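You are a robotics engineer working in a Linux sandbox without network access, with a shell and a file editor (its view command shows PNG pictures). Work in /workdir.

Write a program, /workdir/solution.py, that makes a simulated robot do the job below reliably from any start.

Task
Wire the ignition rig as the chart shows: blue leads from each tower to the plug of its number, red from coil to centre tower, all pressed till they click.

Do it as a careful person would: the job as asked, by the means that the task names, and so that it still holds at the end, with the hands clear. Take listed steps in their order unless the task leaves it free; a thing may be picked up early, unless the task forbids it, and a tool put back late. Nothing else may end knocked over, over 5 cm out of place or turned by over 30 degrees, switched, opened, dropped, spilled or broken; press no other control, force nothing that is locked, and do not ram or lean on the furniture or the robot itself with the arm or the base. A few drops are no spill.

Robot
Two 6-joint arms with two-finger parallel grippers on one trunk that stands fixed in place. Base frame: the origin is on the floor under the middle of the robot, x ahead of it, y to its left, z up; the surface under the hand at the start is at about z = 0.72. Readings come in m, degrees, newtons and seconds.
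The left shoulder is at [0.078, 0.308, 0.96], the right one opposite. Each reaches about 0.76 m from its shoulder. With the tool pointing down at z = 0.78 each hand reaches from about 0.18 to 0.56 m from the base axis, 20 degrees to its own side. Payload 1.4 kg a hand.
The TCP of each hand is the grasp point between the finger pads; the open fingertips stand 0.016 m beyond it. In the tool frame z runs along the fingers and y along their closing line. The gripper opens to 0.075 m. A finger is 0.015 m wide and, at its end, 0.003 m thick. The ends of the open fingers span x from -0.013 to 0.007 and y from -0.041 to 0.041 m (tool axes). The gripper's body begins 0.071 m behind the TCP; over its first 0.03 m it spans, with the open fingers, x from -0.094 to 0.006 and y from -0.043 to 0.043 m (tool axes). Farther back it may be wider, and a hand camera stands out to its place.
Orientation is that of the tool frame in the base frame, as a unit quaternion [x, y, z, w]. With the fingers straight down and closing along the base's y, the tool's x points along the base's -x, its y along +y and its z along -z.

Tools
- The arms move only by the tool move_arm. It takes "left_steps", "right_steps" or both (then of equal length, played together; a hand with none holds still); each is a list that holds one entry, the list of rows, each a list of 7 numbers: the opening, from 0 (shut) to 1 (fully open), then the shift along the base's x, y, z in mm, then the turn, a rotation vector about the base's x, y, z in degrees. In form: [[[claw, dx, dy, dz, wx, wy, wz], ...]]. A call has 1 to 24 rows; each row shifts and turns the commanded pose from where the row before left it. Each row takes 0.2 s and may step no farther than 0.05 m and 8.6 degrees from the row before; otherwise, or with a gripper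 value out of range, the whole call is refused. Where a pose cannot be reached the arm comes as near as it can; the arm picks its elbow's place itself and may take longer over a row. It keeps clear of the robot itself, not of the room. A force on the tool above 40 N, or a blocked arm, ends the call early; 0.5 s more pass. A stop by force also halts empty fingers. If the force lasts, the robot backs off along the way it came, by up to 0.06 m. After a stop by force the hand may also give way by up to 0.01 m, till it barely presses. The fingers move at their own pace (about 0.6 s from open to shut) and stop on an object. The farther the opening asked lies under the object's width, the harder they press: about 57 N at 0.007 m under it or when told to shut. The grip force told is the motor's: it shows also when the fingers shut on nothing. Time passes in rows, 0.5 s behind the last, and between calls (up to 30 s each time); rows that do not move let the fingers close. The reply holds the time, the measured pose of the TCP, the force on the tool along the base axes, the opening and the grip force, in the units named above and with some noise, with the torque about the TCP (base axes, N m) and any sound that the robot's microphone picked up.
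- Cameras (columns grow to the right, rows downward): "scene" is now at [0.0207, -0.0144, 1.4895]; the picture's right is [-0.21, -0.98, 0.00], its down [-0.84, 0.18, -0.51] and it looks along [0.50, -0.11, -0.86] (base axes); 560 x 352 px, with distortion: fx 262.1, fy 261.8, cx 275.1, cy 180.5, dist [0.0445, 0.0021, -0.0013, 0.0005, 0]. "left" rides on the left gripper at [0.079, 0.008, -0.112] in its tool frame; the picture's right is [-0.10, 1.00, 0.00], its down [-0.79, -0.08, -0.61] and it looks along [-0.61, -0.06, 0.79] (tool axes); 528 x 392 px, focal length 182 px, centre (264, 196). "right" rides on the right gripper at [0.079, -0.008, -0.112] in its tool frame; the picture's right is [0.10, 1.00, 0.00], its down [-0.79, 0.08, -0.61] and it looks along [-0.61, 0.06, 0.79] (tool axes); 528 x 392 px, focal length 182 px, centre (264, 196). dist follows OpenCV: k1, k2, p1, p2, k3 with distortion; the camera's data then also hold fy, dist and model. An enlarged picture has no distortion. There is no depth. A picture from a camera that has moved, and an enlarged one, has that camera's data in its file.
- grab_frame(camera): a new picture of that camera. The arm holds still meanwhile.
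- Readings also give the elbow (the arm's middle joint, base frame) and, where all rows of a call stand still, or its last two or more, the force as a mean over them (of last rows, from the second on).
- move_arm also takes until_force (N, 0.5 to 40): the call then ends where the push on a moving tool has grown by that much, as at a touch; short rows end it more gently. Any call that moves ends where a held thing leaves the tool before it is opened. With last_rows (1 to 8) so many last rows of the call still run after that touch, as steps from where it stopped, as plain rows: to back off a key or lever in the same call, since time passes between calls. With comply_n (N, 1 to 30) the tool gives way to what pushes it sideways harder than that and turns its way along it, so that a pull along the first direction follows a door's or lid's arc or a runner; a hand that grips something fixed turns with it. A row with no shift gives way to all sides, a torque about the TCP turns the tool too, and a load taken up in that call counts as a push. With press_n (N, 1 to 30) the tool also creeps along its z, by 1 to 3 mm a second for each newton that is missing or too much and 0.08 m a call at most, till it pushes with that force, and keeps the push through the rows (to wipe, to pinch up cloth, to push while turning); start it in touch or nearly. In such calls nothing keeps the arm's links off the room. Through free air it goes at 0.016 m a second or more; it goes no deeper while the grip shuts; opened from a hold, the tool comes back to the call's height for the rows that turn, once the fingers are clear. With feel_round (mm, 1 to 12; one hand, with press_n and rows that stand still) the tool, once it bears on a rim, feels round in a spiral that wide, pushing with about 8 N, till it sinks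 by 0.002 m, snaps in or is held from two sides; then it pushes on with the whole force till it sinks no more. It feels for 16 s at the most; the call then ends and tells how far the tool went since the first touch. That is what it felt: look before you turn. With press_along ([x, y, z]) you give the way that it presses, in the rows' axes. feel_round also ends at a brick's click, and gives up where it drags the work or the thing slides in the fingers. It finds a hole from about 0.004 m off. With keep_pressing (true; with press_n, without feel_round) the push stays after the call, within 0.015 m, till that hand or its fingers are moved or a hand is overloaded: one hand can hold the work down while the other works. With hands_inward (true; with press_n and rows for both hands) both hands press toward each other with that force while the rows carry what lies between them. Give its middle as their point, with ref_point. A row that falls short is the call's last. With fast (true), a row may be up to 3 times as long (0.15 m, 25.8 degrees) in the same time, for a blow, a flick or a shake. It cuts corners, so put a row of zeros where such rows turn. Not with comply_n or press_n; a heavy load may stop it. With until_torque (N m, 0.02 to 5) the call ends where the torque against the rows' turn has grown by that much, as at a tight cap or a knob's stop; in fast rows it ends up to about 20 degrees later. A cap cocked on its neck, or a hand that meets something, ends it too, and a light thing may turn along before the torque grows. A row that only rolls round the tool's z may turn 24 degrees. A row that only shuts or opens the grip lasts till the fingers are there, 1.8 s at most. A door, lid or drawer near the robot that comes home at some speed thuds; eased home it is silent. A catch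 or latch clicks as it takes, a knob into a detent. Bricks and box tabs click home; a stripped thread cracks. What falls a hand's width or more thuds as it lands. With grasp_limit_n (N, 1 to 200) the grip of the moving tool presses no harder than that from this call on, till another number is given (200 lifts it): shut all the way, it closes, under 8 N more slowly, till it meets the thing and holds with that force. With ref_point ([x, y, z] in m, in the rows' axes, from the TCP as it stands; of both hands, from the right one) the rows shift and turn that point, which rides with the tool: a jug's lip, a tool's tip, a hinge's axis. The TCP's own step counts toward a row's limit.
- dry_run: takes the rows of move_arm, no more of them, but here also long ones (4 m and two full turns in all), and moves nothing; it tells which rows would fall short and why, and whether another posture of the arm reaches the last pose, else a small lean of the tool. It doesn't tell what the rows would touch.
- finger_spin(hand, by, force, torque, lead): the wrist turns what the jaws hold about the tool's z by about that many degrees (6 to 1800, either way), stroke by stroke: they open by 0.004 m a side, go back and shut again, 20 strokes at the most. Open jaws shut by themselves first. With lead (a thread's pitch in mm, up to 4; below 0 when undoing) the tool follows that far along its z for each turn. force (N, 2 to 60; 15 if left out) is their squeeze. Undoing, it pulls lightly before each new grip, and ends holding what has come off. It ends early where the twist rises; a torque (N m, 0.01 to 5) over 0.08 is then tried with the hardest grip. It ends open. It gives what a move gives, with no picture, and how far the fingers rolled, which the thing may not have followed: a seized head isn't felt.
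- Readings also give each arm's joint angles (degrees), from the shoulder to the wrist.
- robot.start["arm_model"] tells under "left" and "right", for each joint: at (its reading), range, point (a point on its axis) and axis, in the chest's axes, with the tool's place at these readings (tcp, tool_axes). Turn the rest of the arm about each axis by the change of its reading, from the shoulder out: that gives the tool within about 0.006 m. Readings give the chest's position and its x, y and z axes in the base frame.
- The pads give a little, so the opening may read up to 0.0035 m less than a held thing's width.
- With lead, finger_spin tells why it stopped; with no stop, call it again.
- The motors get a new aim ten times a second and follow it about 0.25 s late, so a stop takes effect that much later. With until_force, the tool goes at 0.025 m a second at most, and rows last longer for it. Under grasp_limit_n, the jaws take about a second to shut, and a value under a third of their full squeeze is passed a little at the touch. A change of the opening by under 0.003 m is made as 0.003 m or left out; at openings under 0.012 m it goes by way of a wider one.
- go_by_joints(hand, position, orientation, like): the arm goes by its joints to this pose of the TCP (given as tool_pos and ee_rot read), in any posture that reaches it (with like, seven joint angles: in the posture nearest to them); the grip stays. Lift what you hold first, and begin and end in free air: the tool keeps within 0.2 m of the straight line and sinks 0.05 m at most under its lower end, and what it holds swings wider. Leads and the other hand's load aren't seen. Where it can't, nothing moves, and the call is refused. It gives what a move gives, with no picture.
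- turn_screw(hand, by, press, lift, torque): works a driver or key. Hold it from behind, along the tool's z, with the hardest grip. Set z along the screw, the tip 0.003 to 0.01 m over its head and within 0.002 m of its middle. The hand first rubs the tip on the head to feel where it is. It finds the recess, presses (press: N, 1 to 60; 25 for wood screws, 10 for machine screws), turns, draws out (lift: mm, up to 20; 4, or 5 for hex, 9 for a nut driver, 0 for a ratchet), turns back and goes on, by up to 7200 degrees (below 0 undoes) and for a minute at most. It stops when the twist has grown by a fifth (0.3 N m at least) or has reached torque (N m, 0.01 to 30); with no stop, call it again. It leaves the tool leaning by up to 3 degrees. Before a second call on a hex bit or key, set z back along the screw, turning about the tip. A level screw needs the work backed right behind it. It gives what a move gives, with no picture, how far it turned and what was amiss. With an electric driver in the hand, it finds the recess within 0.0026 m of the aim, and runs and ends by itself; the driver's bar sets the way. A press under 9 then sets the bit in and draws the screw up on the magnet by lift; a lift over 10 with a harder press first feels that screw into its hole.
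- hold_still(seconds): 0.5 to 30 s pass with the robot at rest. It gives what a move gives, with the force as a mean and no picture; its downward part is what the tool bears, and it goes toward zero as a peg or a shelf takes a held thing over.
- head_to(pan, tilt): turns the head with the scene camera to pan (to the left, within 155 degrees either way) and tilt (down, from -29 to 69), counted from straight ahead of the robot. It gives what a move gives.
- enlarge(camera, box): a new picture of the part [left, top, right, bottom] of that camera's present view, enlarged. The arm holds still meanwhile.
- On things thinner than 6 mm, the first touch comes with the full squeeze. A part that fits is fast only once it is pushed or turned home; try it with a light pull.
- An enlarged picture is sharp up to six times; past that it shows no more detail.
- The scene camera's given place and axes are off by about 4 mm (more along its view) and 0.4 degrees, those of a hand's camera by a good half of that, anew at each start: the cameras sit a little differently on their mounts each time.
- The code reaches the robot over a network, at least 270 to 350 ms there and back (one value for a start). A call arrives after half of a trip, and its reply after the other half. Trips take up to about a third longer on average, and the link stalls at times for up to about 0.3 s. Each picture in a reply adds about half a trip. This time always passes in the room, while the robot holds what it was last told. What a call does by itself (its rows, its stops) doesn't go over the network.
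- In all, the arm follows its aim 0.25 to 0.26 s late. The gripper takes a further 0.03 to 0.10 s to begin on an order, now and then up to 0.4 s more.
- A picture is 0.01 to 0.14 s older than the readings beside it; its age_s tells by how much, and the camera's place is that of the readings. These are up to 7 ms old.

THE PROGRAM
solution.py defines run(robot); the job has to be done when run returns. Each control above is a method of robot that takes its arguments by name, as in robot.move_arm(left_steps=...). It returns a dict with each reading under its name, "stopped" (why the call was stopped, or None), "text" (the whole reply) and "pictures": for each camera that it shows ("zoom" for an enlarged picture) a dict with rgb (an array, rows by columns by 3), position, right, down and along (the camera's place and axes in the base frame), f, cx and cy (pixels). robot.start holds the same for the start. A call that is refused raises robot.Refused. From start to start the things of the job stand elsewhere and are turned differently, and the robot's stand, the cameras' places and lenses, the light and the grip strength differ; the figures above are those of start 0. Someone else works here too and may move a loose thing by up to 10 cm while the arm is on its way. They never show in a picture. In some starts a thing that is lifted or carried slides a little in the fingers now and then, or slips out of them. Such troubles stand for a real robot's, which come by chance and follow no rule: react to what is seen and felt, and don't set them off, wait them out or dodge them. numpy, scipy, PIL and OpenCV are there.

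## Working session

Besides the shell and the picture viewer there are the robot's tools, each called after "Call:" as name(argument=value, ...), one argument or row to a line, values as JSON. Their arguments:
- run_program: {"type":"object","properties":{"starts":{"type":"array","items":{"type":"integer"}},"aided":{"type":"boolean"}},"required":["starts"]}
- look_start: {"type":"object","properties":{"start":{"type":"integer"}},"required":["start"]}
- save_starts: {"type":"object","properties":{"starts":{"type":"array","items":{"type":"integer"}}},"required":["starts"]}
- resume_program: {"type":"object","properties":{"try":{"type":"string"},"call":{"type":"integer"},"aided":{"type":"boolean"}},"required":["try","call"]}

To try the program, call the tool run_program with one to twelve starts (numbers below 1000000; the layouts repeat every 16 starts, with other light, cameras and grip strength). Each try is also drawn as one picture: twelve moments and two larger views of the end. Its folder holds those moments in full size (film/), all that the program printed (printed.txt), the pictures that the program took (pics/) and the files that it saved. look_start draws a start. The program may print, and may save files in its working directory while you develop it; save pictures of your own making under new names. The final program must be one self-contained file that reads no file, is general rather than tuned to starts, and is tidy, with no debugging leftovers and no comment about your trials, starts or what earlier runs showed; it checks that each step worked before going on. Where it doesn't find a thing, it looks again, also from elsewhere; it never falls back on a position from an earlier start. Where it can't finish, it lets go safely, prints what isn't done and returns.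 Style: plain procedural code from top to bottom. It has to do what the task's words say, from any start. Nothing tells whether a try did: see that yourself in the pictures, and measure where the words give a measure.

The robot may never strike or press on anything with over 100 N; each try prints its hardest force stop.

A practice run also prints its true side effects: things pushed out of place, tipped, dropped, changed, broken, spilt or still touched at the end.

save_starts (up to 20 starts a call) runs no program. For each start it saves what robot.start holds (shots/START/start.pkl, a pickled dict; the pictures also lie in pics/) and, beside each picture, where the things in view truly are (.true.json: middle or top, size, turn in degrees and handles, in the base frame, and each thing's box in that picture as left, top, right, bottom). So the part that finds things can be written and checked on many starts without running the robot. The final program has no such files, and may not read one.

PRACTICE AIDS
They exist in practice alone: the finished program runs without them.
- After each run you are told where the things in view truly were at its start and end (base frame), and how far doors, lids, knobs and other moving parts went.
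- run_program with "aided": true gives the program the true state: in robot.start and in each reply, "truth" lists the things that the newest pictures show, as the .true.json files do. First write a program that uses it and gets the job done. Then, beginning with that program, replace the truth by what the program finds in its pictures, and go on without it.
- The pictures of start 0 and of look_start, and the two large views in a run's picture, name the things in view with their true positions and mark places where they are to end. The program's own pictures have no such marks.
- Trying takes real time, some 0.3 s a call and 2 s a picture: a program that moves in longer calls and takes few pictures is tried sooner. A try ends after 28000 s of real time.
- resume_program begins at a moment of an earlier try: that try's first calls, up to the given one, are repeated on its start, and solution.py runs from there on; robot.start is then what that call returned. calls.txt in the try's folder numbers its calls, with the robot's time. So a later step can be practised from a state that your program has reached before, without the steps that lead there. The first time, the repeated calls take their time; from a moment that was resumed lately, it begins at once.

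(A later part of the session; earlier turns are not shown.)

View /workdir/v/a.png

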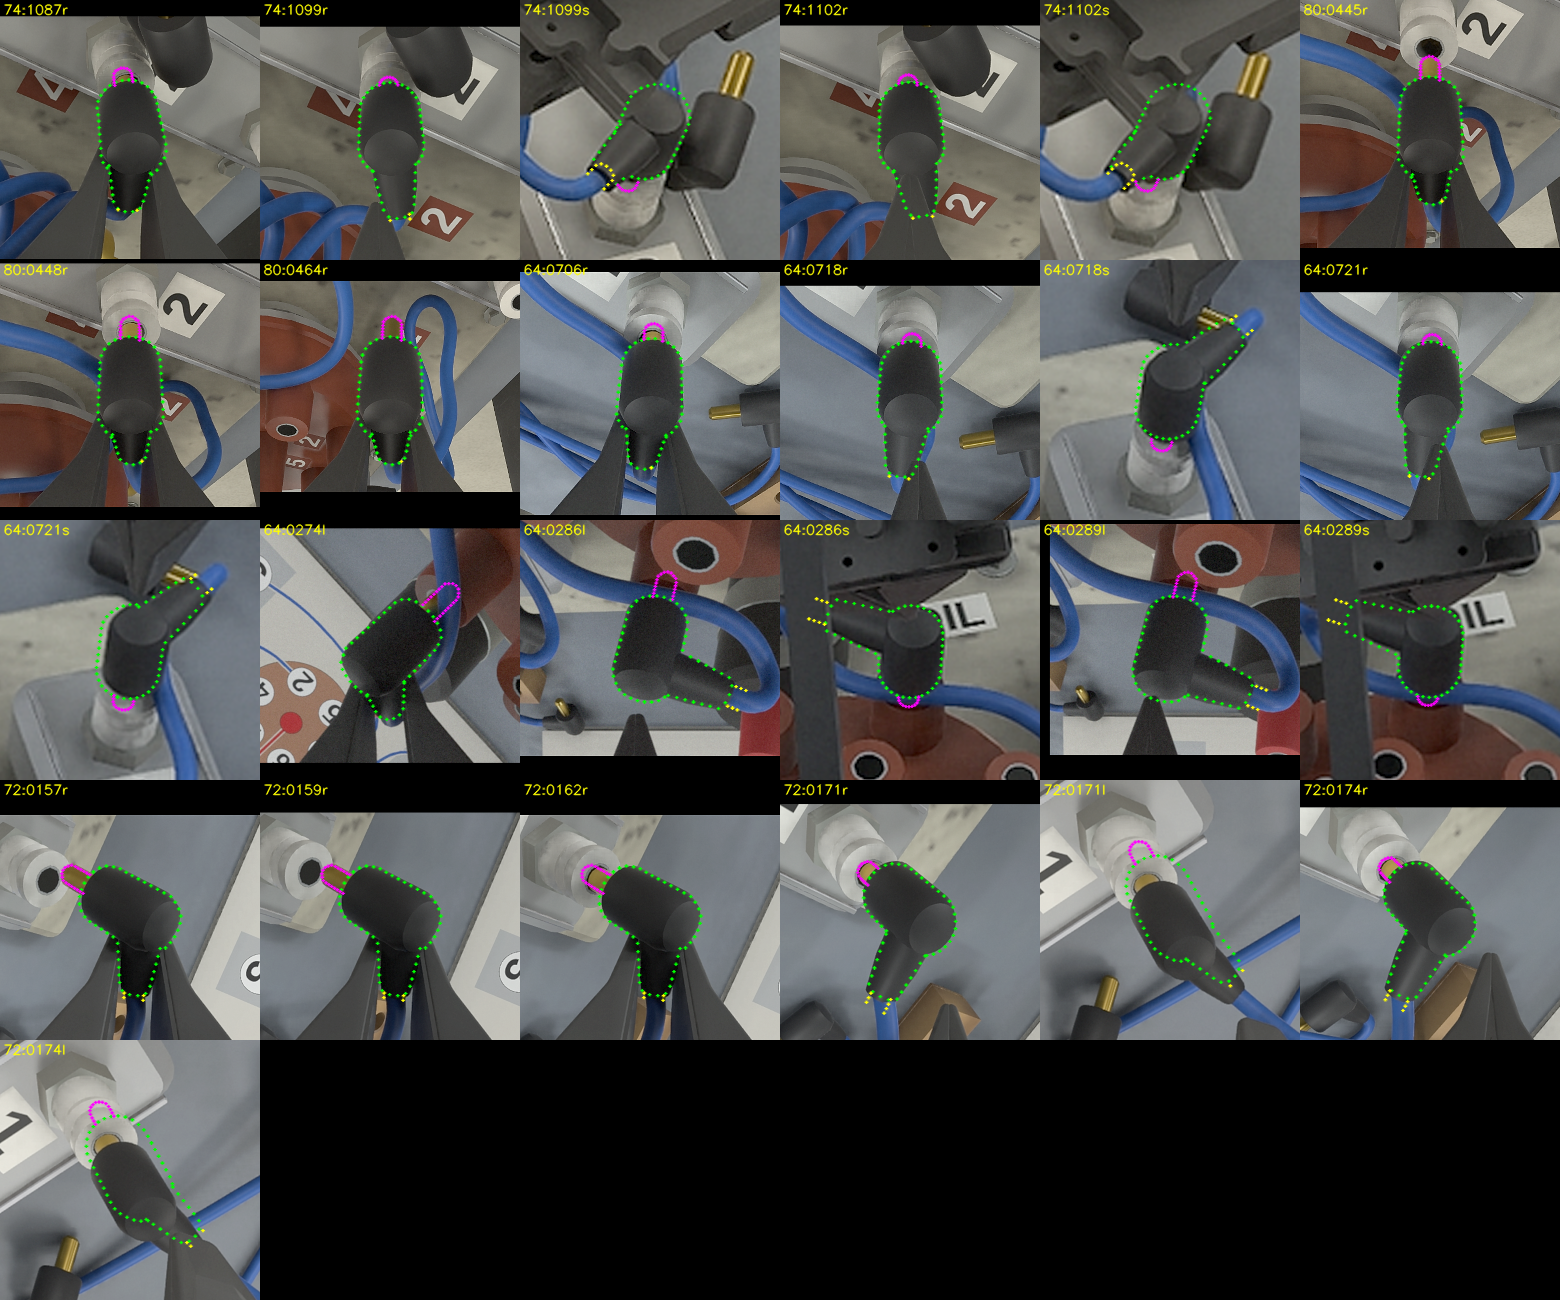

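```bash
cd /workdir; ls; wc -l src/*.py; df -h . | tail -1
```

```text
ba0.py
ba1.pkl
ba1.py
ba2.pkl
ba2.py
ba3.py
ba4.py
chk.py
col0.py
dev.py
ed.py
ed32.py
ed32b.py
ed33.py
ed34.py
ed35.py
ed36.py
ed37.py
ed38.py
ed39.py
ed40.py
edit1.py
edit2.py
edit3.py
edit4.py
edit5.py
edit6.py
edit7.py
edit8.py
lg.sh
lg2.sh
lg3.sh
lg4.sh
lib.py
mk.sh
mont.py
ortho.py
pics
rig0.npy
runs
shots
solution.py
solution_033.py
src
src_020
src_023
src_026
src_029
src_030
src_031
src_032
src_033
src_034
src_035
src_036
src_038
src_039
start0
t1.py
t10.py
t100.py
t101.py
t102.py
t103.py
t104.py
t105.py
t106.py
t107.py
t108.py
t109.py
t11.py
t110.py
t111.py
t112.py
t113.py
t114.py
t115.py
t116.py
t12.py
t120.py
t121.py
t122.py
t123.py
t124.py
t125.py
t126.py
t127.py
t128.py
t13.py
t14.py
t15.py
t16.py
t17.py
t18.py
t19.py
t2.py
t20.py
t21.py
t22.py
t23.py
t24.py
t25.py
t26.py
t27.py
t28.py
t29.py
t3.py
t30.py
t31.py
t32.py
t33.py
t34.py
t35.py
t36.py
t37.py
t38.py
t39.py
t4.py
t40.py
t41.py
t42.py
t43.py
t44.py
t45.py
t46.py
t47.py
t48.py
t49.py
t49_0136.pkl
t49_2457.pkl
t49a.txt
t49b.txt
t5.py
t50.py
t51.py
t52.py
t53.py
t54.py
t55.py
t56.py
t57.py
t58.py
t59.py
t6.pkl
t6.py
t60.py
t61.py
t62.py
t63.py
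t64.py
t65.py
t65a.txt
t65b.txt
t66.py
t67.py
t68.py
t69.py
t7.py
t70.py
t71.py
t72.py
t73.py
t74.py
t75.py
t76.py
t77.py
t78.py
t79.py
t8.py
t80.py
t81.py
t82.py
t83.py
t84.py
t85.pkl
t85.py
t86.py
t87.py
t88.py
t89.pkl
t89.py
t9.py
t90.pkl
t90.py
t91.py
t92.py
t93.py
t94.py
t95.py
t96.py
t97.py
t98.py
t99.py
tip0.py
tm.py
v
    80 src/base.py
    67 src/dev_tail.py
    15 src/e1.py
    19 src/e10.py
    33 src/e11.py
    11 src/e12.py
    21 src/e13.py
     2 src/e14.py
    28 src/e15.py
    22 src/e16.py
    82 src/e17.py
    18 src/e18.py
     7 src/e19.py
    31 src/e2.py
    12 src/e20.py
    13 src/e21.py
    22 src/e3.py
    35 src/e4.py
    33 src/e5.py
    15 src/e6.py
    22 src/e7.py
    51 src/e8.py
    39 src/e9.py
   290 src/p1_head.py
   298 src/p2_cam.py
   280 src/p3_move.py
   235 src/p4_see.py
   230 src/p5_trace.py
   219 src/p6_pick.py
   150 src/p7_plan.py
   461 src/p8_air.py
   340 src/p9_seat.py
   124 src/p9_swing.py
   159 src/p9_tail.py
   210 src/p9_wire.py
  3674 total
/dev/vda        252G   35G   47G  43% /
```

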